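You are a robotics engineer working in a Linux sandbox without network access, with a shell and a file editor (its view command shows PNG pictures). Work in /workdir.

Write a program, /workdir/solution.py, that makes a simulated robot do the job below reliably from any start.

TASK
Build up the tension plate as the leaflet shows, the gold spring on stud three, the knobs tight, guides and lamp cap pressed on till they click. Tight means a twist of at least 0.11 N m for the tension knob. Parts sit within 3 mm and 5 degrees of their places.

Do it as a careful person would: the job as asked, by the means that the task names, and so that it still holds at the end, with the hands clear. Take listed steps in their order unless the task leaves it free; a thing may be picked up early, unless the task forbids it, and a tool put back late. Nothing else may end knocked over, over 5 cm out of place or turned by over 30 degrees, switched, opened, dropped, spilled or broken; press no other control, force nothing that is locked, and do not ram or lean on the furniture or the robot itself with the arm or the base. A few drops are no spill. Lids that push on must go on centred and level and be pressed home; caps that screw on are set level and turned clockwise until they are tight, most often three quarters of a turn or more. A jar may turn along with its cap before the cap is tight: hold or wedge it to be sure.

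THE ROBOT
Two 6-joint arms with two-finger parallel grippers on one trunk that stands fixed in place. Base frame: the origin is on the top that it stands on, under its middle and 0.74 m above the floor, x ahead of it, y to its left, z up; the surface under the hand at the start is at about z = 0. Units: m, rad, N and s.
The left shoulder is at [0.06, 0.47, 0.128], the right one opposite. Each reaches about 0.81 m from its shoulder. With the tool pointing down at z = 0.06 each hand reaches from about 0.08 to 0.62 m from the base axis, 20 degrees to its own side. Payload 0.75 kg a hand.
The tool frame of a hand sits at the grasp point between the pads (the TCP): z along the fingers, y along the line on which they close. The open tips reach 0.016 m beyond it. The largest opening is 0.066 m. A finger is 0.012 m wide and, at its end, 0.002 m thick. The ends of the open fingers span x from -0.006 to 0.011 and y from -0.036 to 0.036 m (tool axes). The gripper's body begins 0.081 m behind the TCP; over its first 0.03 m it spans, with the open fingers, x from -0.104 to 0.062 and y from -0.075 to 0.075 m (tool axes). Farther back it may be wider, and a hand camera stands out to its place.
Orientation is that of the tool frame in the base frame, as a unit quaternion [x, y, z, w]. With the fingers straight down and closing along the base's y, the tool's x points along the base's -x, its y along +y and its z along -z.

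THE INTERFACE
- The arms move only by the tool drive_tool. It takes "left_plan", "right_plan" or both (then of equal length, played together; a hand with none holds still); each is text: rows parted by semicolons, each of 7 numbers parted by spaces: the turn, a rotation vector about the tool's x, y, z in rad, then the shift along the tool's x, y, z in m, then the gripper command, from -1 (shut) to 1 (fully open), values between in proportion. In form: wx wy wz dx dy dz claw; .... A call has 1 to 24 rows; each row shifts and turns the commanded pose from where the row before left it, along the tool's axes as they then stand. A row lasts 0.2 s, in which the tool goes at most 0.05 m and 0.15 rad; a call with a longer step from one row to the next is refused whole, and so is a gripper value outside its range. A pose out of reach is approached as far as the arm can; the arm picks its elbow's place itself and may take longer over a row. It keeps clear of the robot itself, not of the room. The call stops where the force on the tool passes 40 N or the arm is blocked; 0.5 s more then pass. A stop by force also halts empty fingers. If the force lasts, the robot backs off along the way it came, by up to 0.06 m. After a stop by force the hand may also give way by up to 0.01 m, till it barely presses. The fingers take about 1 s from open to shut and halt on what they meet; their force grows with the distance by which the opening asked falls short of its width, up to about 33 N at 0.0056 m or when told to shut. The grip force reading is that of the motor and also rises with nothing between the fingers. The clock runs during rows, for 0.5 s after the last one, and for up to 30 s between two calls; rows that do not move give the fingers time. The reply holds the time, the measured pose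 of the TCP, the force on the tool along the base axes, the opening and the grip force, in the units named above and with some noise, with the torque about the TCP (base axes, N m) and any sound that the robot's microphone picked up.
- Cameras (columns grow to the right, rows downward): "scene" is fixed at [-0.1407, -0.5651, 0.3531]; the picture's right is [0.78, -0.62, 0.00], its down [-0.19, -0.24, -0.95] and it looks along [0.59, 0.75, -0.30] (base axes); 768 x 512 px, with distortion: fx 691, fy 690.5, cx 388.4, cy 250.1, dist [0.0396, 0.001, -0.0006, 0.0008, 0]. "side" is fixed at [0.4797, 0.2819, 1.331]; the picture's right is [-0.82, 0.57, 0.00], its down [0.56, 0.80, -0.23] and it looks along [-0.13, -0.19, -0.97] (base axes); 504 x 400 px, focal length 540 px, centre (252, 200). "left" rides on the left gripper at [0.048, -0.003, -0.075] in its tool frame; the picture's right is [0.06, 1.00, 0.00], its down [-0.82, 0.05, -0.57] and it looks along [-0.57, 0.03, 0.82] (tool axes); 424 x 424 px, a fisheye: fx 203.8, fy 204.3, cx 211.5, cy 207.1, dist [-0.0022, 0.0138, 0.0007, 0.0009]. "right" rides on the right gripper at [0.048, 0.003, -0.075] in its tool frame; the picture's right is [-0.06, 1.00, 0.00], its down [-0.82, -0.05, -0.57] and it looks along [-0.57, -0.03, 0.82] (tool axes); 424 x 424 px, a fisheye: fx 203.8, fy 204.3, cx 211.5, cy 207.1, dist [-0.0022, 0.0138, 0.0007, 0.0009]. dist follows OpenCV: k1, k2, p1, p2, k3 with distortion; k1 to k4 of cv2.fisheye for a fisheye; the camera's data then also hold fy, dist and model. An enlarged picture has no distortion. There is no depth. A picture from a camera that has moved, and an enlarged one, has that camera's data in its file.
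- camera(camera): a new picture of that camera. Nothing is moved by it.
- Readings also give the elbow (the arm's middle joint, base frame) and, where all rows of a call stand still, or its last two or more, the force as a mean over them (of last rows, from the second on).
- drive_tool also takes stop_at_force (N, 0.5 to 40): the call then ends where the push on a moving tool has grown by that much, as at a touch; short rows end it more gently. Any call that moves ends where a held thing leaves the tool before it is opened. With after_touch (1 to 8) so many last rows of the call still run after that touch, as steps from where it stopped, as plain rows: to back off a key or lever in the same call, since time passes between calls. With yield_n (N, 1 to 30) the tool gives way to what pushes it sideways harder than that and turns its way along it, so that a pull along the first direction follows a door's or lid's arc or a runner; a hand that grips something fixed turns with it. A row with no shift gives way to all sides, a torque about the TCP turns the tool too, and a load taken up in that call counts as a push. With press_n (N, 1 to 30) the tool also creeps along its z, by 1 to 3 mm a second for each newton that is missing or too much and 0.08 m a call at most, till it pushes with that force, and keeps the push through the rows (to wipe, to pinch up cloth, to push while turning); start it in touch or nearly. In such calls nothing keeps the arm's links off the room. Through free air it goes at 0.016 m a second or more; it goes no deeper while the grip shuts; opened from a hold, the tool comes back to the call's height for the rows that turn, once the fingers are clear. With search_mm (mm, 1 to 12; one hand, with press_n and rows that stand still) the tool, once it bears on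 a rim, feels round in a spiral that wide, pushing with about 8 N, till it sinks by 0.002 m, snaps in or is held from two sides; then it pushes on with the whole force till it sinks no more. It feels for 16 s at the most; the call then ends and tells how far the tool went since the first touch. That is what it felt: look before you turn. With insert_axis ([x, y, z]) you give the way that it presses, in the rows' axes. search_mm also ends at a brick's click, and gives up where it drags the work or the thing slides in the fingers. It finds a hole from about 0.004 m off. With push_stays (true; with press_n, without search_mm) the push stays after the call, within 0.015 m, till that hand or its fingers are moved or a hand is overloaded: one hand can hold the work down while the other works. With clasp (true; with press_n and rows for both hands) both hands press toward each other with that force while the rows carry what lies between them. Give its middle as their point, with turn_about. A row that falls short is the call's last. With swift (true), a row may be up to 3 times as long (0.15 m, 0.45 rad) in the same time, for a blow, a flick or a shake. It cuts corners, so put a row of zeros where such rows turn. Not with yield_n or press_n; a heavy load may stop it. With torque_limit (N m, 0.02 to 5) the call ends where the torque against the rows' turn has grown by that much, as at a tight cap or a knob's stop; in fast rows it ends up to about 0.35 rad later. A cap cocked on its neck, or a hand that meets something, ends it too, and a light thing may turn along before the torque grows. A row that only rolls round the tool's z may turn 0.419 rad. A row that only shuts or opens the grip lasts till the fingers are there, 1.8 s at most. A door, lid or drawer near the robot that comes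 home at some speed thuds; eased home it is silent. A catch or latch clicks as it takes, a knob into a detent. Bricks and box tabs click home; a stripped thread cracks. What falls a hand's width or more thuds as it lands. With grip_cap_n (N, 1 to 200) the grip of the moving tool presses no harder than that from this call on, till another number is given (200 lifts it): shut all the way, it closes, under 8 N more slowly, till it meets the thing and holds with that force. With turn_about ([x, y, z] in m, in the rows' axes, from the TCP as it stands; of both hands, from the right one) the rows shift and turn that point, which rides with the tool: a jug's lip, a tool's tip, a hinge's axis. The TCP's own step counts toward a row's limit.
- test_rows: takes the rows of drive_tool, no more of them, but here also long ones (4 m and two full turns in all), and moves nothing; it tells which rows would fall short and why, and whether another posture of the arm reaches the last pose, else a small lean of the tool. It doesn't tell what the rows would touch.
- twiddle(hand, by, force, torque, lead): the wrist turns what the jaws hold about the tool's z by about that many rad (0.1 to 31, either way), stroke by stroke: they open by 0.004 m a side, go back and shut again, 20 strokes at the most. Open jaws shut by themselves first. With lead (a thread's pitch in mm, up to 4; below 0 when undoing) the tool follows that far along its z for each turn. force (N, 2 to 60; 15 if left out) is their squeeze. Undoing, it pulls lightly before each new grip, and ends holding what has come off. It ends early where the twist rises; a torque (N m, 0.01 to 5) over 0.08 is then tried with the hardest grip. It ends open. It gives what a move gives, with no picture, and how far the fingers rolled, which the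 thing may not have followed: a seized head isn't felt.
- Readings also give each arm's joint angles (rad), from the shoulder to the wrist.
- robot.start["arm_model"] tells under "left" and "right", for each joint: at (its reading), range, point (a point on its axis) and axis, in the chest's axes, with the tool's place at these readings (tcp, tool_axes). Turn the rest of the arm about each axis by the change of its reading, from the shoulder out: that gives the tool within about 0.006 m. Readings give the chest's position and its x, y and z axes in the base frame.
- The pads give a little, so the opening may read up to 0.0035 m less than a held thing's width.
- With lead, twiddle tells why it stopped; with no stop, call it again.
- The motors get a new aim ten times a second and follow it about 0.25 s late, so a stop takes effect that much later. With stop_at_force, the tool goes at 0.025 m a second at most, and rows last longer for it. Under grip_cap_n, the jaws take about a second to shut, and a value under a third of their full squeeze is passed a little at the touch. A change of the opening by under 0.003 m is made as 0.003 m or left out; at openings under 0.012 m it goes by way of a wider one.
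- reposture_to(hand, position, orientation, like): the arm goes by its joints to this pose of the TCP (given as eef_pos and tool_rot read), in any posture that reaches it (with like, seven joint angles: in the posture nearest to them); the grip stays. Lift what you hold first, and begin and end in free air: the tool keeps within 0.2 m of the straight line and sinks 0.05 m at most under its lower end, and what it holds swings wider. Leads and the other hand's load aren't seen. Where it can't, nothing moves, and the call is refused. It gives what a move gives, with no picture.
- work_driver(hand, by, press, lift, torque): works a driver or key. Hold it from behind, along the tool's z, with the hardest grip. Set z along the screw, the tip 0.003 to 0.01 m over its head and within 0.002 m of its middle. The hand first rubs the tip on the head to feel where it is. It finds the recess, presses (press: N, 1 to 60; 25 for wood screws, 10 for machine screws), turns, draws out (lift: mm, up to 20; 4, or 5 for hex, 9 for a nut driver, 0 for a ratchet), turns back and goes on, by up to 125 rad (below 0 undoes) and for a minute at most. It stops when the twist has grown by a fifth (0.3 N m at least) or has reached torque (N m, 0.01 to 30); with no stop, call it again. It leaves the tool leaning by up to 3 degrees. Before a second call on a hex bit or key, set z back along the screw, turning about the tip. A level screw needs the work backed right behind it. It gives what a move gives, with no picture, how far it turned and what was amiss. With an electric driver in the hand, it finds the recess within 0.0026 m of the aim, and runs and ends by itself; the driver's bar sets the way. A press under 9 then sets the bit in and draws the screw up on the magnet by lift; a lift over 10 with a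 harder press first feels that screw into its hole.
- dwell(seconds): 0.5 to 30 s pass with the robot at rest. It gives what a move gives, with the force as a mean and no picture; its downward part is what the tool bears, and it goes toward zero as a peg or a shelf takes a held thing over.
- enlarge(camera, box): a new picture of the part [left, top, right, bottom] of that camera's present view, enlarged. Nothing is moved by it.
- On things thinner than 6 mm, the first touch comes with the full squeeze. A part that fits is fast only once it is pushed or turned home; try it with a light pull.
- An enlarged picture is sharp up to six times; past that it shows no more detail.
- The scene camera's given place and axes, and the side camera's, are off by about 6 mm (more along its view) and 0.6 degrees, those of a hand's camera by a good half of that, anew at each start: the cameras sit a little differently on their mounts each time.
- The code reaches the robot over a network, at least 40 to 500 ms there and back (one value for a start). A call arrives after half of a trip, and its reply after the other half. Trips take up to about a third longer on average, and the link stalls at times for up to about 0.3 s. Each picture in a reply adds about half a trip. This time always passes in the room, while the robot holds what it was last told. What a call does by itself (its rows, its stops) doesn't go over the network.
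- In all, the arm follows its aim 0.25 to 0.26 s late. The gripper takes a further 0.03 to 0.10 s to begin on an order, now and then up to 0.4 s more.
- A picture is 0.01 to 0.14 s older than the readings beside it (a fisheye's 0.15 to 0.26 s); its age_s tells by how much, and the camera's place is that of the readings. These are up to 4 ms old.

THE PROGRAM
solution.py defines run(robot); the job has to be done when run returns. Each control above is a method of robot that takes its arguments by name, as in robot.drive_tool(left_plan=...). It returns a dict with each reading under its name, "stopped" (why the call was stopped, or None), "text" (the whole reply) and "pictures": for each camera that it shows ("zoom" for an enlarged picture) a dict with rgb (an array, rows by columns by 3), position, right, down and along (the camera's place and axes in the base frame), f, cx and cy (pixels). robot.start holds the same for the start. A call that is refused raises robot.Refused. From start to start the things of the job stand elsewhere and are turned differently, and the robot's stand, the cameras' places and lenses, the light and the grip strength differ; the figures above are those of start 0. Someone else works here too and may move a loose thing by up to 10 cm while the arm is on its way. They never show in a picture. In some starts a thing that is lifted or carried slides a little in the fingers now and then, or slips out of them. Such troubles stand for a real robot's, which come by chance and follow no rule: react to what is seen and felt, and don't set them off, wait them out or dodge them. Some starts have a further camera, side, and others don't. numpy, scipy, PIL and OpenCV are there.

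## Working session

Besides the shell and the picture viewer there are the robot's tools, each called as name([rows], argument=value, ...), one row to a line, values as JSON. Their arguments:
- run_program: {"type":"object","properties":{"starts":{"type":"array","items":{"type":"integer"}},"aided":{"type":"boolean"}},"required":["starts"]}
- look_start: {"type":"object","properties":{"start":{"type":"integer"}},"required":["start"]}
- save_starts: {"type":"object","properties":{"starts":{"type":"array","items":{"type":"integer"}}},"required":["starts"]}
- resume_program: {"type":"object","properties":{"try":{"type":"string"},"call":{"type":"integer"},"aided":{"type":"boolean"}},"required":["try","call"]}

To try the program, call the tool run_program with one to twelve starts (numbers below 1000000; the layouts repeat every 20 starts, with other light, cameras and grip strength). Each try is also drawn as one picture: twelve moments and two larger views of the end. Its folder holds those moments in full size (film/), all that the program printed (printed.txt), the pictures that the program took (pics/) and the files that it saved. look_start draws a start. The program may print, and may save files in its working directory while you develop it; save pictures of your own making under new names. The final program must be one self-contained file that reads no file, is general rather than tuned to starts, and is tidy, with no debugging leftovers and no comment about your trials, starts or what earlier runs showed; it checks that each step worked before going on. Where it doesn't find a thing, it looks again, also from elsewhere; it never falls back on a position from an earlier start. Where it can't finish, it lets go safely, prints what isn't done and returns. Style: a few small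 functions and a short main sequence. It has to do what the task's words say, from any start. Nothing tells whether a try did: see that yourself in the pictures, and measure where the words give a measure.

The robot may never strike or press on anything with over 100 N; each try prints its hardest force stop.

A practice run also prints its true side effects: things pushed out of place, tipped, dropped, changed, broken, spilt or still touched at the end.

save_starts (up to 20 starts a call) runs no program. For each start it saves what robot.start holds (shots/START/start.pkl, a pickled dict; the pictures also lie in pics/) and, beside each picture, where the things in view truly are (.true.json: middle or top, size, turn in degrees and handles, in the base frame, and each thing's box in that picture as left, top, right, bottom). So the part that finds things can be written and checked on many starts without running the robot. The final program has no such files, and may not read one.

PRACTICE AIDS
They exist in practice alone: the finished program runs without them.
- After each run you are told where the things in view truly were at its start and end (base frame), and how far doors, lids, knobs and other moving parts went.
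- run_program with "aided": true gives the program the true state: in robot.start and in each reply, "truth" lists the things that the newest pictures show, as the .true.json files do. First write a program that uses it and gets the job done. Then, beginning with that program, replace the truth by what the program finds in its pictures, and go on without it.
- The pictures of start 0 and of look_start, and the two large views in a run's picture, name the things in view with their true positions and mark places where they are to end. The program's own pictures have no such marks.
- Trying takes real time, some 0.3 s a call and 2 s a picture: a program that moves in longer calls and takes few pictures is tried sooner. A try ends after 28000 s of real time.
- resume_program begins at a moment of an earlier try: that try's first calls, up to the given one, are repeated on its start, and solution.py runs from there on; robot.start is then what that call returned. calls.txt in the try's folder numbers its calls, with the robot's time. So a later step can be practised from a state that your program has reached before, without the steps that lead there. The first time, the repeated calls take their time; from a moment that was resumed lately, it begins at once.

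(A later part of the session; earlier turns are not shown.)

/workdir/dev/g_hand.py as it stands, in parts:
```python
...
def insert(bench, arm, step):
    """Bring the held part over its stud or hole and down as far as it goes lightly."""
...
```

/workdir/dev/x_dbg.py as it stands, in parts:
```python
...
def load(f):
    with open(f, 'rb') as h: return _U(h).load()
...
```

View /workdir/tmp/o1.png

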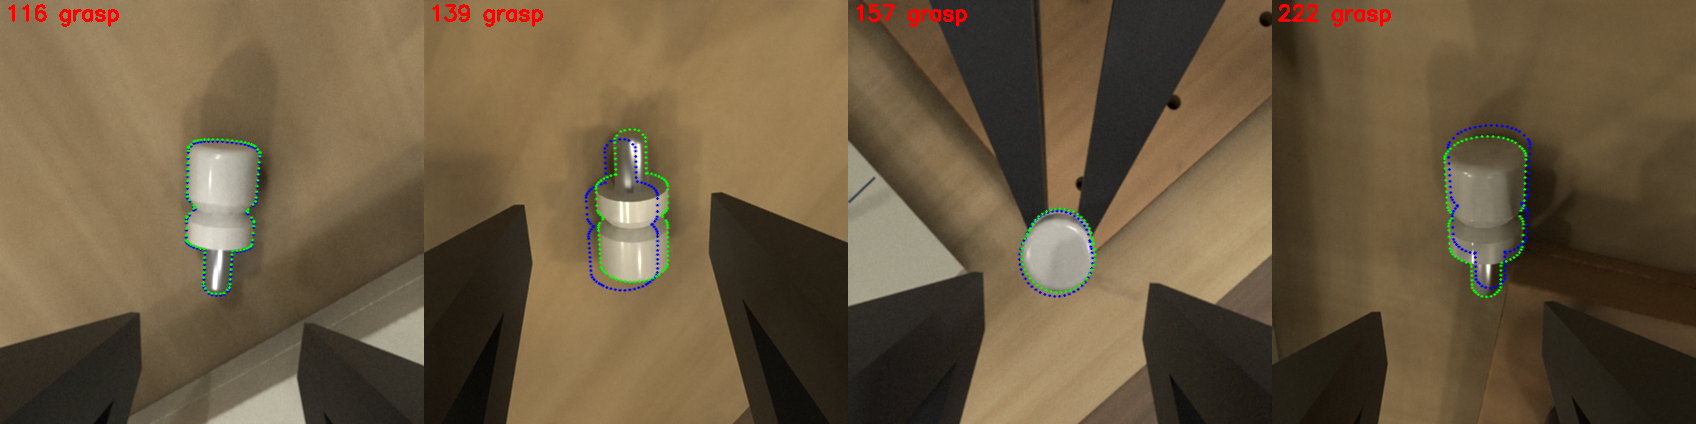

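View /workdir/tmp/o2.png

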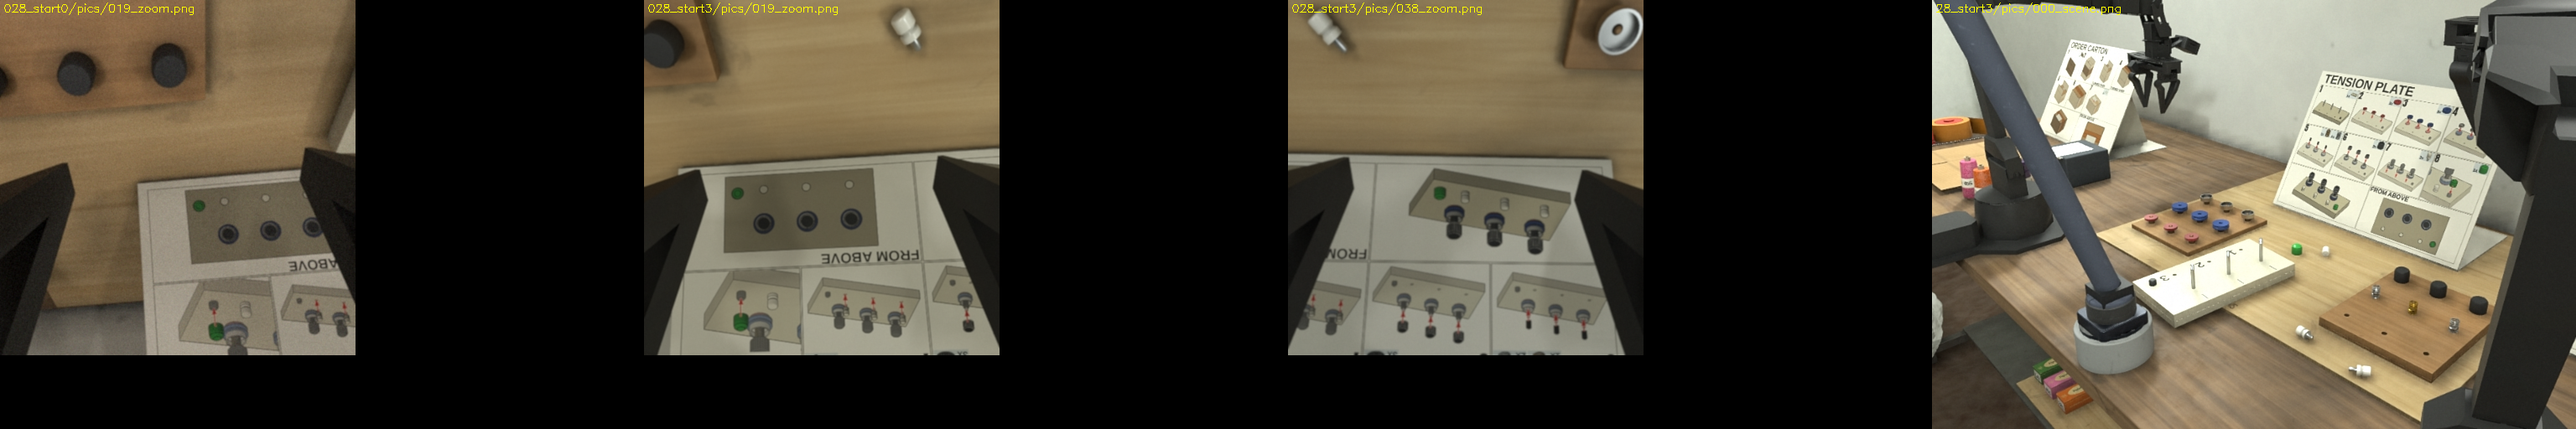

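View /workdir/tmp/o3.png

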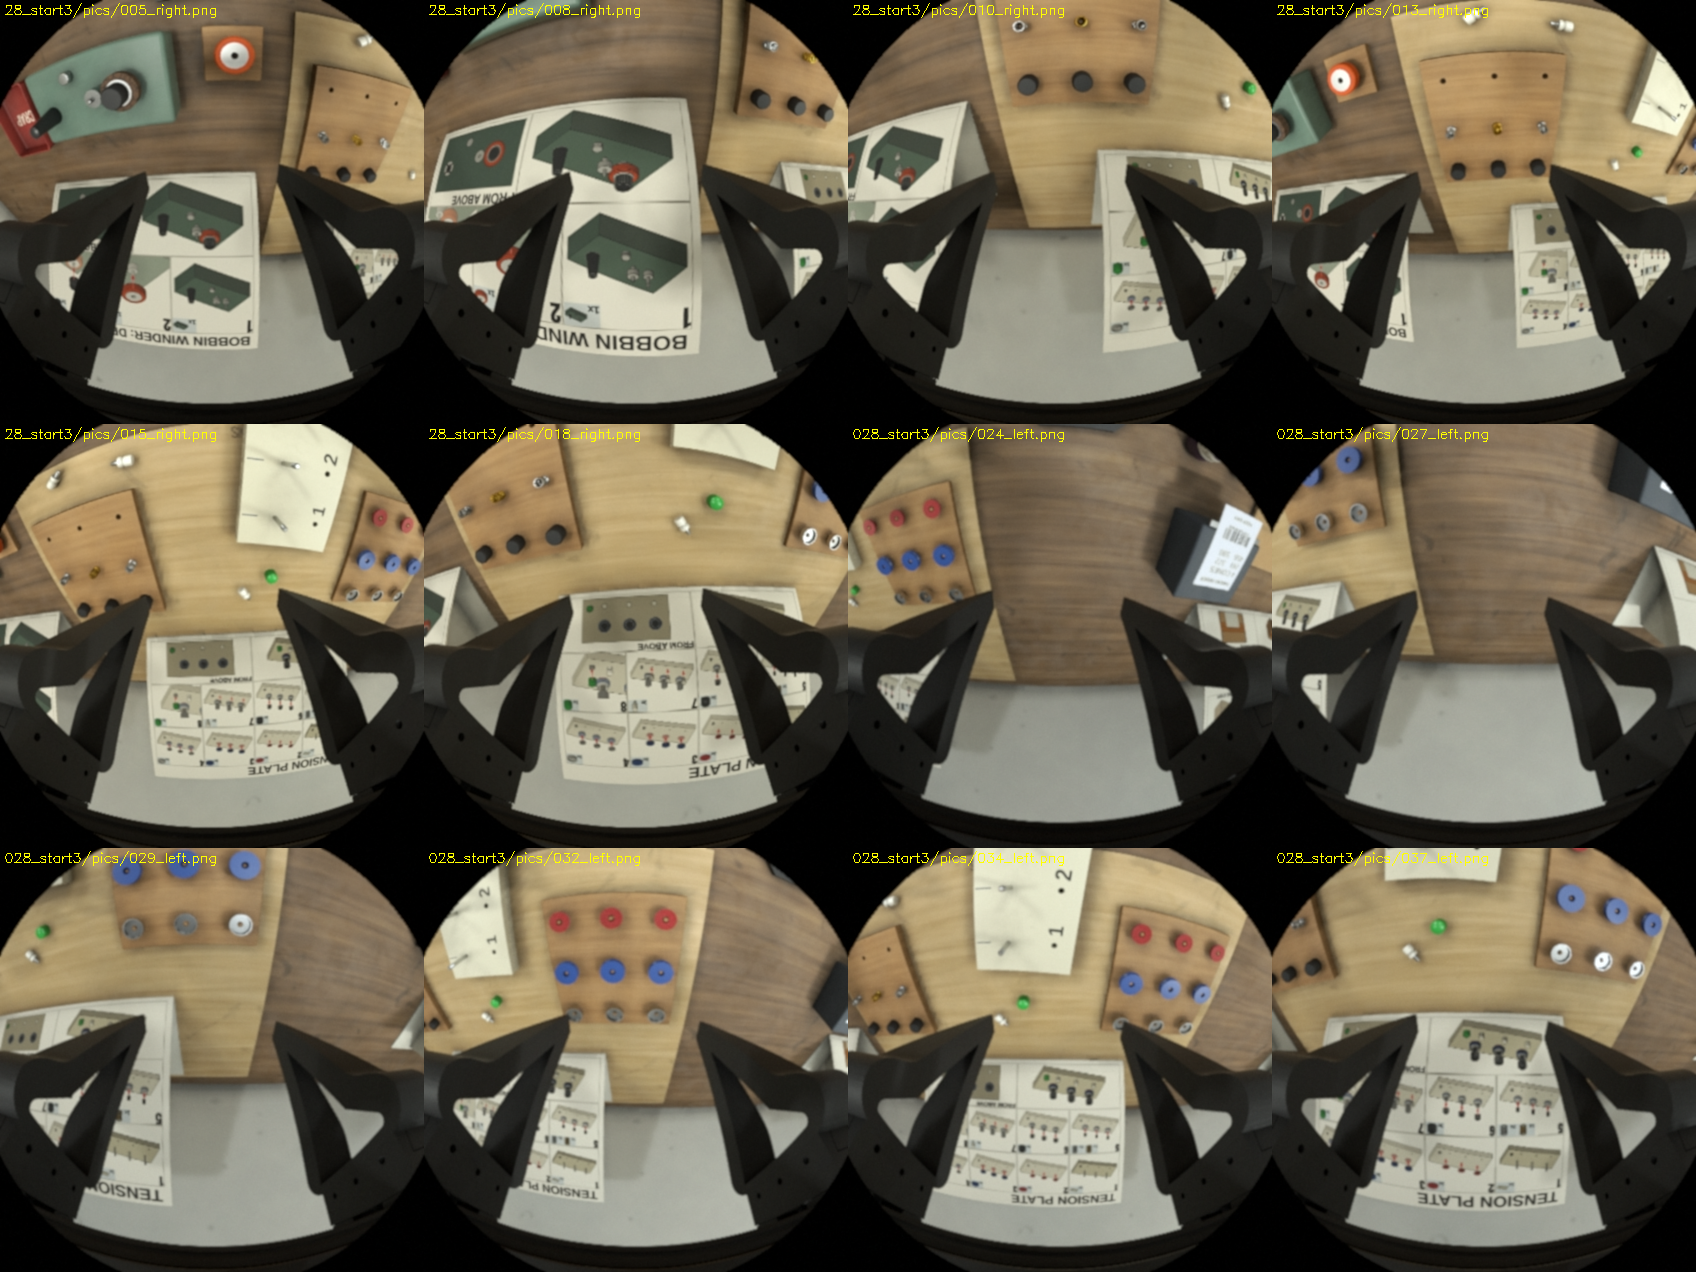

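```bash
cd /workdir; ls shots | tr '\n' ' '; cat > tmp/t1.py <<'E'
import json,glob,numpy as np
for s in range(20):
    th={}
    for f in glob.glob(f'shots/{s}/pics/*.true.json'):
        T=json.load(open(f)); T=T if isinstance(T,list) else T.get('things',T)
        for t in T: th[(t['name'],tuple(t['centre']))]=t
    out=[]
    for (n,c),t in th.items():
        if 'plate' in n: out.insert(0,f"P{c} yaw {t['yaw']} tilt {t.get('tilt')} z{t.get('foot_top_z')}")
        elif 'guide' in n or 'cap' in n: out.append(f"{n.split()[1][0]}({c[0]},{c[1]},{c[2]},y{t['yaw']:.0f},t{t.get('tilt')})")
    print(s,*out)
print({n for n,c in th})
E
python3 tmp/t1.py
```

```text
0 1 10 11 12 13 14 15 16 17 18 19 2 3 4 5 6 7 8 9 0 P(0.388, 0.13, 0.039) yaw -6.0 tilt 0 z[0.006, 0.072] g(0.199,-0.057,0.013,y-2,t90)
1 P(0.383, 0.142, 0.039) yaw -176.0 tilt 0 z[0.006, 0.072] g(0.209,0.021,0.012,y125,t90)
2 P(0.326, 0.01, 0.039) yaw -87.0 tilt 0 z[0.006, 0.072] g(0.175,-0.248,0.006,y177,t90)
3 P(0.202, 0.036, 0.037) yaw 176.0 tilt 1 z[0.003, 0.072] g(0.199,-0.16,0.013,y-103,t90)
4 P(0.355, 0.126, 0.039) yaw -5.0 tilt 0 z[0.006, 0.072] g(0.499,-0.185,0.012,y129,t90)
5 P(0.39, 0.201, 0.039) yaw 78.0 tilt 0 z[0.006, 0.072] g(0.167,0.172,0.006,y-40,t90)
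6 P(0.374, 0.139, 0.039) yaw 112.0 tilt 0 z[0.006, 0.072] g(0.19,0.189,0.013,y-164,t90)
7 P(0.396, 0.079, 0.039) yaw 179.0 tilt 0 z[0.006, 0.072] g(0.496,-0.143,0.013,y131,t90)
8 P(0.378, 0.013, 0.039) yaw 72.0 tilt 0 z[0.006, 0.072] g(0.239,-0.342,0.006,y-78,t90)
9 P(0.305, 0.107, 0.039) yaw -21.0 tilt 0 z[0.006, 0.072] g(0.493,-0.191,0.012,y151,t90)
10 P(0.296, 0.009, 0.039) yaw 168.0 tilt 0 z[0.006, 0.072] g(0.354,-0.124,0.013,y-17,t90)
11 P(0.345, 0.2, 0.039) yaw -90.0 tilt 0 z[0.006, 0.072] g(0.498,0.179,0.012,y169,t90)
12 P(0.321, 0.142, 0.039) yaw 9.0 tilt 0 z[0.006, 0.072] g(0.504,0.087,0.013,y38,t90)
13 P(0.337, 0.054, 0.039) yaw -91.0 tilt 0 z[0.006, 0.072] g(0.484,-0.279,0.013,y98,t90)
14 P(0.345, 0.1, 0.039) yaw -90.0 tilt 0 z[0.006, 0.072] g(0.499,0.137,0.012,y-129,t90)
15 P(0.341, 0.105, 0.039) yaw -90.0 tilt 0 z[0.006, 0.072] g(0.287,-0.251,0.008,y-10,t98)
16 P(0.18, 0.161, 0.037) yaw 4.0 tilt 1 z[0.001, 0.072] g(0.497,0.089,0.013,y59,t90)
17 P(0.336, 0.221, 0.039) yaw -18.0 tilt 0 z[0.006, 0.072] g(0.491,0.181,0.013,y-166,t90)
18 P(0.329, 0.216, 0.039) yaw -90.0 tilt 0 z[0.006, 0.072] g(0.421,0.111,0.013,y96,t90)
19 P(0.367, 0.161, 0.039) yaw -174.0 tilt 0 z[0.006, 0.072] g(0.515,0.219,0.013,y44,t90)
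{'tension disc', 'tension plate', 'spring', 'spring seat', 'felt washer', 'tension knob', 'thread guide'}
```

```bash
cd /workdir && ls dev tmp runs | head -100 && wc -l dev/*.py && cat build.sh
```

```text
dev:
a_geom.py
b_arm.py
c_fit.py
d_calib.py
e_parts.py
exp1.py
exp10.py
exp2.py
exp3.py
exp4.py
exp5.py
exp6.py
exp7.py
exp8.py
exp9.py
f_plan.py
g_hand.py
h_job.py
kin0.py
kin1.py
vis0.py
vis1.py
x_dbg.py
y_exp.py

runs:
002_start2
003_start2
004_start0
005_start0
006_start0
007_start0
008_start1
008_start13
008_start2
008_start6
009_start6
010_start6
011_start14
011_start15
011_start6
012_start6
013_start0
013_start19
013_start8
014_start19
015_start19
016_start19
017_start19
018_start19
019_start19
020_start19
021_start19
022_start19
023_start19
024_start19
025_start19
026_start19
027_start19
028_start0
028_start3
028_start4
028_start7

tmp:
Ts.pkl
a.png
an1.py
an2.py
an3.py
an4.py
an5.py
an6.py
an7.py
an8.py
an9.py
b.png
c1.png
c1.py
c1.txt
c13.png
c2.png
c2.py
c6.png
calib.pkl
dev_bak1
f1.py
f2.py
j1.py
j2.py
k1.py
k2.py
lib.py
mont.py
o.png
o1.png
o2.png
o3.png
p1.py
   98 dev/a_geom.py
  311 dev/b_arm.py
  127 dev/c_fit.py
  104 dev/d_calib.py
  192 dev/e_parts.py
   11 dev/exp1.py
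   57 dev/exp10.py
   37 dev/exp2.py
   13 dev/exp3.py
   27 dev/exp4.py
   65 dev/exp5.py
   43 dev/exp6.py
   11 dev/exp7.py
   22 dev/exp8.py
   25 dev/exp9.py
  145 dev/f_plan.py
  211 dev/g_hand.py
   66 dev/h_job.py
   61 dev/kin0.py
  107 dev/kin1.py
   16 dev/vis0.py
   59 dev/vis1.py
   76 dev/x_dbg.py
   16 dev/y_exp.py
 1900 total
#!/bin/bash
cat dev/[a-h]_*.py dev/x_dbg.py "$@" > solution.py && python3 -m py_compile solution.py
```

```bash
cd /workdir && cat dev/a_geom.py dev/b_arm.py
```

```text
from collections import namedtuple
from itertools import product

import cv2
import numpy as np
from scipy.spatial.transform import Rotation

UP = np.array([0., 0., 1.])
DOWN = np.diag([-1., 1., -1.])      # tool axes with the fingers straight down
GRIP = np.array([.0034, 0., .016])  # middle of the fingertips in the tool frame
YAWS = np.arange(-12, 12) * np.pi / 12


# ---------------------------------------------------------------- geometry

def frame(R=None, p=(0, 0, 0)):
    T = np.eye(4)
    if R is not None:
        T[:3, :3] = R
    T[:3, 3] = p
    return T


def rot(v):
    return cv2.Rodrigues(np.asarray(v, float))[0]


def rotvec(R):
    return Rotation.from_matrix(R).as_rotvec()


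def inv(T):
    return frame(T[:3, :3].T, -T[:3, :3].T @ T[:3, 3])


def carry(T, points):
    """Points given in the frame T, in its parent's frame; T may be a stack of poses."""
    if T.ndim > 2:
        return points @ T[..., :3, :3].swapaxes(-1, -2) + T[..., None, :3, 3]
    return np.asarray(points) @ T[:3, :3].T + T[:3, 3]


def nudge(T, x):
    """T shifted by x[:3] and turned by x[3:] in its own axes."""
    return T @ frame(rot(x[3:6]), x[:3])


def gap(A, B):
    """The nudge that takes A to B."""
    D = inv(A) @ B
    return np.r_[D[:3, 3], rotvec(D[:3, :3])]


def raised(T, height):
    return frame(p=UP * height) @ T


def turned(T, v, about):
    """T turned by the base-frame rotation vector v about a base-frame point."""
    R = rot(v)
    return frame(R, about - R @ about) @ T


def unit(v):
    return v / (np.linalg.norm(v, axis=-1, keepdims=True) + 1e-12)


def angle(a, b):
    return np.arctan2(np.linalg.norm(np.cross(a, b)), np.dot(a, b))


def flat_distance(a, b):
    return np.linalg.norm((np.asarray(a) - b)[..., :2], axis=-1)


def hanging(p, yaw=0., pitch=0.):
    """Tool pose with the fingers down at p."""
    return frame(rot(UP * yaw) @ DOWN @ rot([0, pitch, 0]), p)


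def cube(middle, half):
    return middle + half * np.array(list(product((-1, 1), repeat=3)))


def spread(shift, turn):
    """Covariance of a pose that is uncertain by these shifts and turns."""
    return np.diag(np.r_[np.ones(3) * shift, np.ones(3) * turn] ** 2)


def solve(residual, x, steps=4):
    """Gauss-Newton on a vector of residuals; returns x and its information matrix."""
    for _ in range(steps):
        r = residual(x)
        J = np.array([(residual(x + 1e-6 * e) - r) / 1e-6 for e in np.eye(len(x))]).T
        x = x - np.linalg.solve(J.T @ J, J.T @ r)
    return x, J.T @ J


# ---------------------------------------------------------------- pictures

class View:
    """One picture of a hand camera, with the joint readings it was taken at."""

    def __init__(self, arm, picture):
        self.arm, self.lens = arm, picture
        self.rgb = cv2.GaussianBlur(picture['rgb'].astype(np.float32), (0, 0), .6)
        self.read = arm.ik(camera_pose(picture) @ inv(arm.given_mount), arm.read)

    @property
    def tool(self):
        return self.arm.fk(self.read + self.arm.offset)

    @property
    def eye(self):
        return self.tool @ self.arm.mount

    def sample(self, uv, image=None):
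        image = self.rgb if image is None else image
        at = np.asarray(uv, np.float32).reshape(-1, uv.shape[-2], 2)
        out = cv2.remap(image, at[..., 0], at[..., 1], cv2.INTER_CUBIC, borderMode=cv2.BORDER_REPLICATE)
        return out.reshape(uv.shape[:-1] + image.shape[2:])

    def shows(self, P):
        uv = project(self.lens, P)
        size = np.array(self.rgb.shape[1::-1])
        return np.all((uv > 4) & (uv < size - 5), axis=-1) & (unit(P)[..., 2] > .5)

    def plan(self, T, xs, ys):
        """The picture spread on the xy plane of the base-frame pose T, and where it is valid."""
        X, Y = np.meshgrid(xs, ys)
        P = carry(inv(self.eye) @ T, np.dstack([X, Y, 0 * X]))
        return self.sample(project(self.lens, P)), self.shows(P)


def camera_pose(picture):
    axes = np.array([picture['right'], picture['down'], picture['along']]).T
    return frame(Rotation.from_matrix(axes).as_matrix(), picture['position'])


def project(lens, P):
    """Pixels of camera-frame points."""
    centre = [lens['cx'], lens['cy']]
    if lens.get('model') != 'fisheye':
        return P[..., :2] / np.maximum(P[..., 2:], 1e-6) * lens['f'] + centre
    r = np.linalg.norm(P[..., :2], axis=-1, keepdims=True) + 1e-12
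    t = np.arctan2(r, P[..., 2:])
    t = t * (1 + sum(k * t ** (2 * i + 2) for i, k in enumerate(lens['dist'])))
    return P[..., :2] / r * t * [lens['f'], lens['fy']] + centre


# ---------------------------------------------------------------- arms

JOINTS = [0, 1, 3, 4, 5, 6]
SLACK = np.array([4, 10, 5, 4, 3, 5]) * 1e-3  # how far friction lets each joint trail its command
STIFFNESS = np.array([80, 265, 227, 60, 90, 15])  # of each joint, N m per rad
UPPER_ARM, FOREARM, HAND = .3058, .3, .2
STRETCH = .599                                 # longest distance from shoulder to wrist
SAFE = .125                                    # TCP height at which a held part clears the work
BODY = np.array([[x, y, z] for z in (-.081, -.14) for side in (-1, 1) for x, y in
                 [(-.104, .03 * side), (-.07, .03 * side), (-.03, .075 * side), (.03, .075 * side), (.062, .03 * side),
                  (.083 * side - .021, 0)]])
FINGERS = np.array([GRIP + [(.005 + .25 * back) * i, (.016 + .4 * back) * j, -back]
                    for back in (.012, .026, .04, .055, .07) for i in (-1, 1) for j in (-1, 0, 1)])


def room_around(T):
    """How far the gripper's body stays from the leaflets, the trunk, the bench and the clutter at its ends."""
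    x, y, z = np.moveaxis(carry(T, BODY), -1, 0)
    return np.min([.53 + .25 * z - x, np.hypot(x, y) - .06, z - .035, np.maximum(.33 - np.abs(y), z - .07)], (0, -1))


class Arm:
    """An arm, moved in true poses: its readings corrected by the calibrated joint offsets."""

    def __init__(self, robot, side):
        self.robot, self.side, self.sign = robot, side, 1 if side == 'left' else -1
        model, chest = robot.start['arm_model'][side], np.array(robot.start['chest position'])
        self.home = np.array(model['at'])[JOINTS]
        self.points = np.array(model['point'])[JOINTS] + chest
        self.axes = unit(np.array(model['axis'])[JOINTS])
        self.limits = np.array(model['range'])[JOINTS]
        axes = Rotation.from_matrix(np.array(model['tool_axes']).T).as_matrix()
        self.home_tool = frame(axes, model['tcp'] + chest)
        self.shoulder = self.points[1]
        self.mirror = np.array([-self.sign, 1, 1, -self.sign, 1, -self.sign])
        self.lens = robot.start['pictures'][side]
        self.given_mount = self.mount = inv(self.home_tool) @ camera_pose(self.lens)
        self.offset, self.lead, self.claw = np.zeros(6), np.zeros(6), 1.
        self.load, self.clicks = None, 0
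        self.note(robot.start)

    def fk(self, q, jacobian=False):
        T, axes, points = np.eye(4), [], []
        for axis, point, turn in zip(self.axes, self.points, q - self.home):
            axes.append(T[:3, :3] @ axis)
            points.append(carry(T, point))
            R = rot(axis * turn)
            T = T @ frame(R, point - R @ point)
        T = T @ self.home_tool
        if not jacobian:
            return T
        return T, np.vstack([np.cross(axes, T[:3, 3] - points).T, np.transpose(axes)])

    def ik(self, T, q):
        for _ in range(60):
            F, J = self.fk(q, True)
            miss = np.r_[T[:3, 3] - F[:3, 3], rotvec(T[:3, :3] @ F[:3, :3].T)]
            if np.abs(miss).max() < 1e-6:
                break
            step = np.linalg.solve(J.T @ J + 1e-7 * np.eye(6), J.T @ miss)
            q = q + step * min(1, .3 / np.abs(step).max())
        return q

    def wrist(self, T):
        return T[..., :3, 3] - HAND * T[..., :3, 2] - self.shoulder

    def leaned(self, T, reach=STRETCH, about=GRIP):
        """T, leaned about one of its points just so far that the wrist is within reach of the shoulder."""
        tips = carry(T, about)
        for _ in range(200):
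            if np.linalg.norm(self.wrist(T)) <= reach:
                break
            T = turned(T, .004 * unit(np.cross(T[:3, 2], tips - self.shoulder)), tips)
        return T

    def rough_postures(self, poses):
        """The elbow-up joint angles of an ideal arm for a stack of poses."""
        x, y, z = self.wrist(poses).T
        bend = np.arccos(np.clip((x * x + y * y + z * z - UPPER_ARM ** 2 - FOREARM ** 2) / (2 * UPPER_ARM * FOREARM), -1, 1))
        heading = np.arctan2(y, x)
        pitch = np.arctan2(np.hypot(x, y), z) + np.arctan2(UPPER_ARM * np.sin(bend), FOREARM + UPPER_ARM * np.cos(bend))
        M = Rotation.from_euler('ZY', np.c_[heading, pitch]).inv().as_matrix() @ poses[:, :3, :3]
        return np.c_[heading, pitch - bend - .196, bend + .196, np.arctan2(M[:, 1, 2], M[:, 0, 2]),
                     np.arccos(np.clip(M[:, 2, 2], -1, 1)), np.arctan2(M[:, 2, 1], -M[:, 2, 0])] * self.mirror

    def allows(self, q, margin):
        read = q - self.offset
        inside = np.all((read > self.limits[:, 0] + margin) & (read < self.limits[:, 1] - margin), axis=-1)
        return inside & (q[..., 4] > .15 + margin) & (np.abs(q[..., 3]) < 2.1 - margin)

    def posture(self, T):
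        """The joint angles for T, or None if it is out of reach."""
        if np.linalg.norm(self.wrist(T)) > STRETCH + 1e-4:
            return None
        q = self.ik(T, self.rough_postures(T[None])[0])
        return q if self.allows(q, .03) and np.abs(gap(self.fk(q), T)).max() < 1e-4 else None

    def strain(self, poses):
        """How hard each pose is for this arm: 0 is easy, and it is infinite out of reach."""
        stretch, q = np.linalg.norm(self.wrist(poses), axis=-1), self.rough_postures(poses)
        cost = np.maximum(stretch - .54, 0) / .01 + np.maximum(.8 - q[:, 4], 0) / .08
        return np.where((stretch < .588) & self.allows(q, .25), cost, np.inf)

    def note(self, reply):
        self.reply = reply
        self.clicks += 'snap' in str(reply.get('heard'))
        T = frame(Rotation.from_quat(self.reading('tool_rot')).as_matrix(), self.reading('eef_pos'))
        self.read = self.ik(T, np.array(self.reading('joint angles'))[JOINTS])

    def reading(self, name):
        return self.reply[f'{self.side}_{name}']

    @property
    def q(self):
        return self.read + self.offset

    @property
    def pose(self):
        return self.fk(self.q)

    @property
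    def wrench(self):
        return np.r_[self.reply.get(f'{self.side}_mean force', self.reading('ft_force')), self.reading('moment')]

    def push(self, way=-UP):
        """The force with which the hand bears this way."""
        return -way @ self.reading('ft_force')

    def drive(self, rows, hold=0, **options):
        """Play rows of (turn, shift) and then stand still for `hold` rows."""
        rows = list(rows) + [np.zeros(6)] * hold
        plan = ';'.join(' '.join(f'{x:.4f}' for x in (*row, self.claw)) for row in rows)
        self.note(self.robot.drive_tool(**{f'{self.side}_plan': plan}, **options))
        return self.reply['stopped']

    def follow(self, path, **options):
        """Go through a list of postures, leading each joint by its friction."""
        for first in range(0, len(path), 22):
            command, last, lead, rows = self.fk(self.read + self.lead), self.read, self.lead.copy(), []
            for q in path[first:first + 22]:
                q = q - self.offset
                lead += np.clip(4 * np.abs(q - last) / SLACK, 0, 1) * (.9 * SLACK * np.sign(q - last) - lead)
                step, last = gap(command, self.fk(q + lead)), q
                step = np.round(step / max(1, np.linalg.norm(step[:3]) / .049, np.linalg.norm(step[3:]) / .148), 4)
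                command = nudge(command, step)
                rows.append(np.roll(step, 3))
            stopped = self.drive(rows, hold=2 * (first + 22 >= len(path)), **options)
            self.lead = np.clip(last + lead - self.read, -SLACK, SLACK) * (not stopped)
            if stopped:
                return stopped

    def line(self, start, goal):
        """Postures that take the TCP straight from one posture to another."""
        a, b = self.fk(start)[:3, 3], self.fk(goal)[:3, 3]
        turn = np.abs(goal - start)
        n = int(max(np.linalg.norm(b - a) / .03, turn.sum() / .17, turn.max() / .09)) + 1
        path = []
        for t in np.arange(1, n) / n:
            q = start + (goal - start) * t
            path.append(self.ik(self.leaned(frame(self.fk(q)[:3, :3], a + (b - a) * t)), q))
        return path + [goal]

    def path(self, *poses):
        """Postures that lead through the poses on straight lines."""
        path = [self.q]
        for T in poses:
            q = self.posture(self.leaned(T))
            if q is None:
                raise Trouble(f'a pose is out of the {self.side} arm\'s reach')
            path += self.line(path[-1], q)
        return path[1:]

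    def move(self, *poses):
        self.must(self.follow(self.path(*poses)))

    def travel(self, T):
        """Go to T by way of a height that clears everything on the bench."""
        here = self.pose
        ends = [raised(P, max(SAFE - P[2, 3], 0)) for P in (here, T)]
        path = self.path(*ends, T)
        if min(room_around(self.fk(q)) for q in path) < min(0, room_around(here), room_around(T)) - .002:
            inner = [frame(P[:3, :3], np.clip(P[:3, 3], [.23, -1, .17], [.4, 1, 1])) for P in ends]
            path = self.path(ends[0], *inner, ends[1], T)
        self.must(self.follow(path))

    def must(self, stopped):
        if stopped:
            raise Trouble(f'the {self.side} arm was {stopped}')

    def shift(self, by, rows=1, hold=1, **options):
        """Move the TCP by a small base-frame vector without any commanded turn."""
        _, true = self.fk(self.q, True)
        T, read = self.fk(self.read, True)
        turn = np.linalg.solve(np.vstack([true[:3], read[3:]]), np.r_[by, 0, 0, 0])
        step = T[:3, :3].T @ read[:3] @ turn
        aim = self.read + self.lead + turn
        steps = np.diff(np.round(np.outer(np.arange(rows + 1) / rows, step), 4), axis=0)
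        stopped = self.drive([np.r_[0, 0, 0, s] for s in steps], hold, **options)
        self.lead = np.clip(aim - self.read, -SLACK, SLACK) * (not stopped)
        return stopped

    def close_in(self, point, goal, gaps, force=None, way=-UP):
        """Bring a point of the tool frame along `way` to each of these gaps (mm) from the goal, steering as it goes.
        Tells whether it met a resistance of this force."""
        free, options = self.push(way), {'stop_at_force': force} if force else {}
        for left in gaps:
            miss = goal - carry(self.pose, point)
            ahead, aside = max(miss @ way - left / 1000, 0), miss - way * (miss @ way)
            if ahead > .0006 or np.linalg.norm(aside) > .0007:
                if self.shift(way * ahead + .7 * aside, rows=2, **options) or self.push(way) - free > (force or 15):
                    return True
        return False

    def bear(self, force, point, free, sink=0.):
        """Press straight down at a point of the tool frame with this force above the `free` wrench, and go `sink`
        deeper if the work gives way. This is commanded by the joint torques that it takes, since a plain command
        downward would also push sideways."""
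        T, J = self.fk(self.read, True)
        wanted = free + force * np.r_[UP, np.cross(T[:3, :3] @ point, UP)]
        turn = J.T @ (self.wrench - wanted) / STIFFNESS + np.linalg.solve(J, [0, 0, -sink, 0, 0, 0])
        self.lead = np.zeros(6)
        return self.drive([np.roll(gap(T, self.fk(self.read + turn)), 3) / 3] * 3, hold=3)

    def roll(self, by, step=.4, **options):
        rows = int(abs(by) / step) + 1
        return self.drive([np.r_[0, 0, by / rows, 0, 0, 0]] * rows, hold=2, **options)

    def withdraw(self, by):
        """Leave along a base-frame vector, slowly at first."""
        self.move(*(frame(p=by * t) @ self.pose for t in (.04, .08, .14, .22, .35, .6, 1)))

    def set_jaws(self, opening, force=200):
        self.claw = float(np.clip(opening / .033 - 1, -1, 1))
        rest, self.lead = gap(self.fk(self.read + self.lead), self.fk(self.read)), np.zeros(6)
        self.drive([np.roll(rest, 3)], hold=6, grip_cap_n=force)
        return self.reading('opening')

    def park(self):
        rest = hanging([.3, .45 * self.sign, .26])
        if np.linalg.norm(gap(self.pose, rest)[:3]) > .03:
            self.travel(rest)

    def look(self, points=None, margin=6):
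        """A picture: the whole view, or enlarged on these base-frame points."""
        if points is None:
            view = View(self, self.robot.camera(camera=self.side)['pictures'][self.side])
        else:
            uv = project(self.lens, carry(inv(self.pose @ self.mount), points))
            middle, half = (uv.min(0) + uv.max(0)) / 2, max(np.ptp(uv, axis=0).max() / 2 + margin, 30)
            box = np.clip([*(middle - half), *(middle + half)], 0, 424)
            view = View(self, self.robot.enlarge(camera=self.side, box=box.tolist())['pictures']['zoom'])
        self.lead, self.read = np.clip(self.lead + self.read - view.read, -SLACK, SLACK), view.read
        return view


class Trouble(Exception):
    """A step did not go as planned."""
```

```bash
cd /workdir && cat dev/c_fit.py dev/d_calib.py
```

```text
# ---------------------------------------------------------------- fitting shapes to pictures

def edge_normals(view, T, points, tangents):
    uv = project(view.lens, carry(T, points))
    along = unit(project(view.lens, carry(T, points + 1e-5 * tangents)) - uv)
    return uv, np.c_[-along[:, 1], along[:, 0]]


def fit_edges(view, T, edges, strength, doubt, windows, swell=.1):
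    """Refine the camera-frame pose T of a shape on the edges seen near its outline.

    edges(T) gives outline points and tangents, strength(inner, outer) rates a colour step, doubt is the
    covariance of T and swell how many pixels too large or small the shape may look. Returns the pose,
    its covariance and, for each outline point, whether an edge lies on it."""
    start, x, prior = T, np.zeros(7), np.linalg.cholesky(np.linalg.inv(doubt)).T
    for window in windows:
        points, tangents = edges(T)
        uv, normals = edge_normals(view, T, points, tangents)
        s = np.arange(-window - 2, window + 2.01, .5)
        colours = view.sample(uv[:, None] + (s[None, :, None] + x[6]) * normals[:, None])
        rating = strength(colours[:, :-4], colours[:, 4:])
        best = np.clip((rating * (1 - .3 * (s[2:-2] / window) ** 2)).argmax(1), 1, len(s) - 6)
        a, m, c = (rating[np.arange(len(best)), best + k] for k in (-1, 0, 1))
        reach = x[6] + s[best + 2] + .25 * np.clip((a - c) / np.minimum(a - 2 * m + c, -1e-6), -2, 2)
        found = (m > 1) & (m >= np.maximum(a, c)) & view.shows(carry(T, points))
        seen = uv + normals * reach[:, None]

        def miss(x):
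            return ((project(view.lens, carry(nudge(start, x), points)) - seen) * normals).sum(1) + x[6]

        for scale in (window / 2, window / 4, window / 6, window / 6):
            weight = found / np.sqrt(1 + (miss(x) / scale) ** 2) / (window / 3)
            x, information = solve(lambda x: np.r_[miss(x) * weight, prior @ x[:6], x[6] / swell], x, 1)
        T = nudge(start, x)
    return T, np.linalg.inv(information)[:6, :6], found & (np.abs(miss(x)) < windows[-1] / 3)


def finger_edges(opening):
    """The end and the far edge of both pads, in the tool frame."""
    points, tangents, t = [], [], np.linspace(.15, .85, 14)[:, None]
    for side in (-1, 1):
        y = side * (opening / 2 - .0001)
        corners = np.array([[.0083, y, .016], [-.0015, y, .016], [-.0049, y + side * .0009, .006]])
        for a, b in zip(corners, corners[1:]):
            points.append(a + (b - a) * t)
            tangents.append(np.tile(side * (b - a), (len(t), 1)))
    return np.vstack(points), unit(np.vstack(tangents))


def finger_step(inner, outer):
    return np.log((outer.max(-1) + 10) / (inner.max(-1) + 10)) / .15


def measure_mount(arm):
    """Find where the hand's camera truly sits from the fingertips it sees."""
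    points, tangents = finger_edges(arm.reading('opening'))
    view, T = arm.look(carry(arm.pose, points), 20), inv(arm.given_mount)
    normals = 4 * edge_normals(view, T, points, tangents)[1]
    shifts = np.mgrid[-10:11, -10:11, -14:15:2].reshape(3, -1).T * .001
    uv = project(view.lens, carry(T, points) + shifts[:, None])
    score = np.clip(finger_step(view.sample(uv - normals), view.sample(uv + normals)), 0, 5).mean(1)
    T = frame(p=shifts[score.argmax()]) @ T
    T, _, on = fit_edges(view, T, lambda _: (points, tangents), finger_step, spread(.005, 1e-5), (6, 4, 2, 2))
    if on.reshape(4, -1).mean(1).min() > .6:
        arm.mount = inv(T)
        return True
    return False


# ---------------------------------------------------------------- the plate

PLATE_TOP, PLATE_HALF, PLATE_WALL = .030, np.array([.115, .06]), .022
STUDS = np.array([[-.078, .018, 0], [-.012, .018, 0], [.054, .018, 0]])
HOLES = np.array([[-.078, -.036, 0], [-.012, -.036, 0], [.054, -.036, 0]])
LAMP = np.array([.096, -.032, 0])
STUD_HEIGHT = .042


def plate_outline():
    corners = np.array([[-1, -1, 0], [1, -1, 0], [1, 1, 0], [-1, 1, 0], [-1, -1, 0]]) * [*PLATE_HALF, 0]
    points, tangents = [], []
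    for a, b in zip(corners, corners[1:]):
        steps = np.arange(.005, np.linalg.norm(b - a) - .004, .003)[:, None]
        points.append(a + unit(b - a) * steps)
        tangents.append(np.tile(unit(b - a), (len(steps), 1)))
    return np.vstack(points), np.vstack(tangents)


RIM, RIM_ALONG = plate_outline()


def plate_step(inner, outer):
    pale = (inner[..., 2] > .66 * inner[..., 0]) & (inner[..., 2] > 60)
    return (inner[..., 2] - outer[..., 2]) / 8 * (pale & (outer.max(-1) > .3 * inner.max(-1)))


def search_plate(view, centre, span, yaws):
    """The best score and place for a pale rectangle of the plate's size on darker wood."""
    grid = np.arange(-span - .15, span + .15, .003)
    rgb, valid = view.plan(frame(p=[*centre[:2], PLATE_TOP]), grid, grid)
    pale = np.clip((rgb[..., 2] / (rgb[..., 0] + 1) - .7) / .08, -1, 1) * (valid & (rgb.max(2) > 55))
    X, Y = np.meshgrid(*[np.arange(-47, 48) * .003] * 2)
    best = (-1, 0, 0, 0)
    for yaw in yaws:
        out = np.maximum(np.abs(X * np.cos(yaw) + Y * np.sin(yaw)) - PLATE_HALF[0],
                         np.abs(Y * np.cos(yaw) - X * np.sin(yaw)) - PLATE_HALF[1])
        inner, outer = (out < 0) * (1 + 2. * (out > -.012)), (out > 0) & (out < .014)
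        pattern = (.6 * inner / inner.sum() - .4 * outer / outer.sum()).astype(np.float32)
        _, score, _, (i, j) = cv2.minMaxLoc(cv2.matchTemplate(pale.astype(np.float32), pattern, cv2.TM_CCORR))
        best = max(best, (score, centre[0] + grid[i + 47], centre[1] + grid[j + 47], yaw))
    return best[0], frame(rot(UP * best[3]), [best[1], best[2], PLATE_TOP])


def fit_plate(view, plate, doubt=spread((.02, .02, .01), .07), windows=(12, 12, 8, 5, 3, 2, 1.5, 1.5)):
    """The plate's camera-frame pose, its covariance and the share of each side that was seen."""
    T, doubt, on = fit_edges(view, inv(view.eye) @ plate, lambda _: (RIM, RIM_ALONG), plate_step, doubt, windows)
    sides = [on[RIM_ALONG @ d > .5].mean() for d in ([1, 0, 0], [0, 1, 0], [-1, 0, 0], [0, -1, 0])]
    return T, doubt, np.array(sides)


def right_way_round(view, T):
    """T or its half turn, whichever has the dark holes and lamp stub where they belong."""
    marks = np.vstack([HOLES, LAMP, LAMP + UP * .005])
    options = [T, T @ frame(rot(UP * np.pi))]
    return min(options, key=lambda T: view.sample(project(view.lens, carry(T, marks))).mean())


# ---------------------------------------------------------------- calibration

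STATIONS = [(.27, .45), (.41, .45), (.41, .26), (.27, .26), (.27, .07), (.39, .08)]


def sweep(arm):
    """Pictures of this arm's half of the bench."""
    views = []
    for x, y in STATIONS:
        arm.travel(hanging([x, y * arm.sign, .21], pitch=-.2))
        views.append(arm.look())
    return views


def viewpoints(arm, plate):
    """Postures from which the arm's camera sees the whole plate past its fingers."""
    rng, found = np.random.default_rng(0), []
    for _ in range(30000):
        lean = np.r_[rng.normal(0, .35, 2), 0]
        p = plate[:3, 3] * [1, 1, 0] + rng.uniform([-.2, -.3, .14], [.1, .3, .26])
        T = turned(hanging(p, rng.uniform(-np.pi, np.pi)), lean, p)
        P = carry(inv(T @ arm.mount) @ plate, RIM[::8])
        u, v = (project(arm.lens, P) - [arm.lens['cx'], arm.lens['cy']]).T
        clear = (np.hypot(u, v) < 185) & ((v < -42) | (np.abs(u) < 45))
        if carry(T, BODY)[:, 2].min() > .125 and clear.mean() > .9 and np.linalg.norm(lean) < .7 and P[:, 2].mean() < .33 and room_around(T) > .035:
            q = arm.posture(T)
            if q is not None and np.linalg.norm(arm.wrist(T)) < .59:
                found.append(q)
            if len(found) == 60:
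                break
    return found


class Calibration:
    """Joint offsets and camera mounts of both arms and the plate's pose, fitted to views of the plate."""
    ARM = np.array([.05] * 6 + [.0004, .0004, .001] + [.007] * 3)
    SPREAD = np.r_[ARM, ARM, .05, .05, .002, .01, .01, .3]

    def __init__(self, arms, plate):
        self.arms, self.first_plate, self.plate = arms, plate, plate
        self.mounts = [arm.mount for arm in arms]
        self.x, self.information, self.sights = np.zeros(30), np.diag(self.SPREAD ** -2.), []

    def parts(self, x, arm):
        k = self.arms.index(arm)
        mount = nudge(frame(p=GRIP), x[12 * k + 6:12 * k + 12]) @ frame(p=-GRIP) @ self.mounts[k]
        return x[12 * k:12 * k + 6], mount, nudge(self.first_plate, x[24:])

    def predict(self, x, arm, read):
        offset, mount, plate = self.parts(x, arm)
        return inv(arm.fk(read + offset) @ mount) @ plate

    def doubt(self, arm, read):
        """Covariance of the plate's pose as this arm would see it."""
        T = self.predict(self.x, arm, read)
        J = np.array([gap(T, self.predict(self.x + 1e-6 * e, arm, read)) / 1e-6 for e in np.eye(30)]).T
        return J @ np.linalg.solve(self.information, J.T)

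    def misses(self, x):
        return [weight @ gap(T, self.predict(x, arm, read)) for arm, read, T, weight in self.sights]

    def add(self, view):
        """Take in a view if it shows all four sides of the plate."""
        yaw = np.arctan2(self.plate[1, 0], self.plate[0, 0])
        _, guess = search_plate(view, self.plate[:3, 3], .06, yaw + np.arange(-.2, .21, .04))
        for start in (self.plate, guess):
            T, doubt, sides = fit_plate(view, start)
            if sides.min() > .4 and sides.mean() > .7:
                break
        else:
            return False
        noise = .5 * doubt + spread(.0002, .001)
        self.sights.append((view.arm, view.read, T, np.linalg.cholesky(np.linalg.inv(noise)).T))
        view.arm.white = np.median(view.sample(project(view.lens, carry(T, .9 * RIM))), axis=0)
        trust = np.ones(len(self.sights))
        for _ in range(3):
            self.x, self.information = solve(
                lambda x: np.r_[(np.array(self.misses(x)) * trust[:, None]).ravel(), x / self.SPREAD], self.x, 1)
            trust = 1 / np.sqrt(1 + np.square(self.misses(self.x)).sum(1) / 30)
        for arm in self.arms:
            arm.offset, arm.mount, self.plate = self.parts(self.x, arm)
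        return True

    def extend(self, arm, count=8):
        """Look at the plate from the postures in which the arm is known least."""
        options, noise = viewpoints(arm, self.plate), spread(.0003, .002)
        while count and options:
            gain = [np.linalg.slogdet(self.doubt(arm, q - arm.offset) + noise)[1] for q in options]
            arm.travel(arm.fk(options.pop(int(np.argmax(gain)))))
            count -= self.add(arm.look(carry(self.plate, RIM), 25))
        if count:
            raise Trouble('the plate could not be seen well enough to calibrate')


def find_plate(views):
    """The plate's pose from the view that shows it best, or None."""
    found = [(*search_plate(v, [.33, .05], .36, np.arange(0, np.pi, .06)), v) for v in views]
    for score, plate, view in sorted(found, key=lambda f: -f[0]):
        T, _, sides = fit_plate(view, plate)
        if score > .35 and sides.min() > .3:
            P = view.eye @ right_way_round(view, T)
            return frame(rot(UP * np.arctan2(P[1, 0], P[0, 0])), [P[0, 3], P[1, 3], PLATE_TOP])
```

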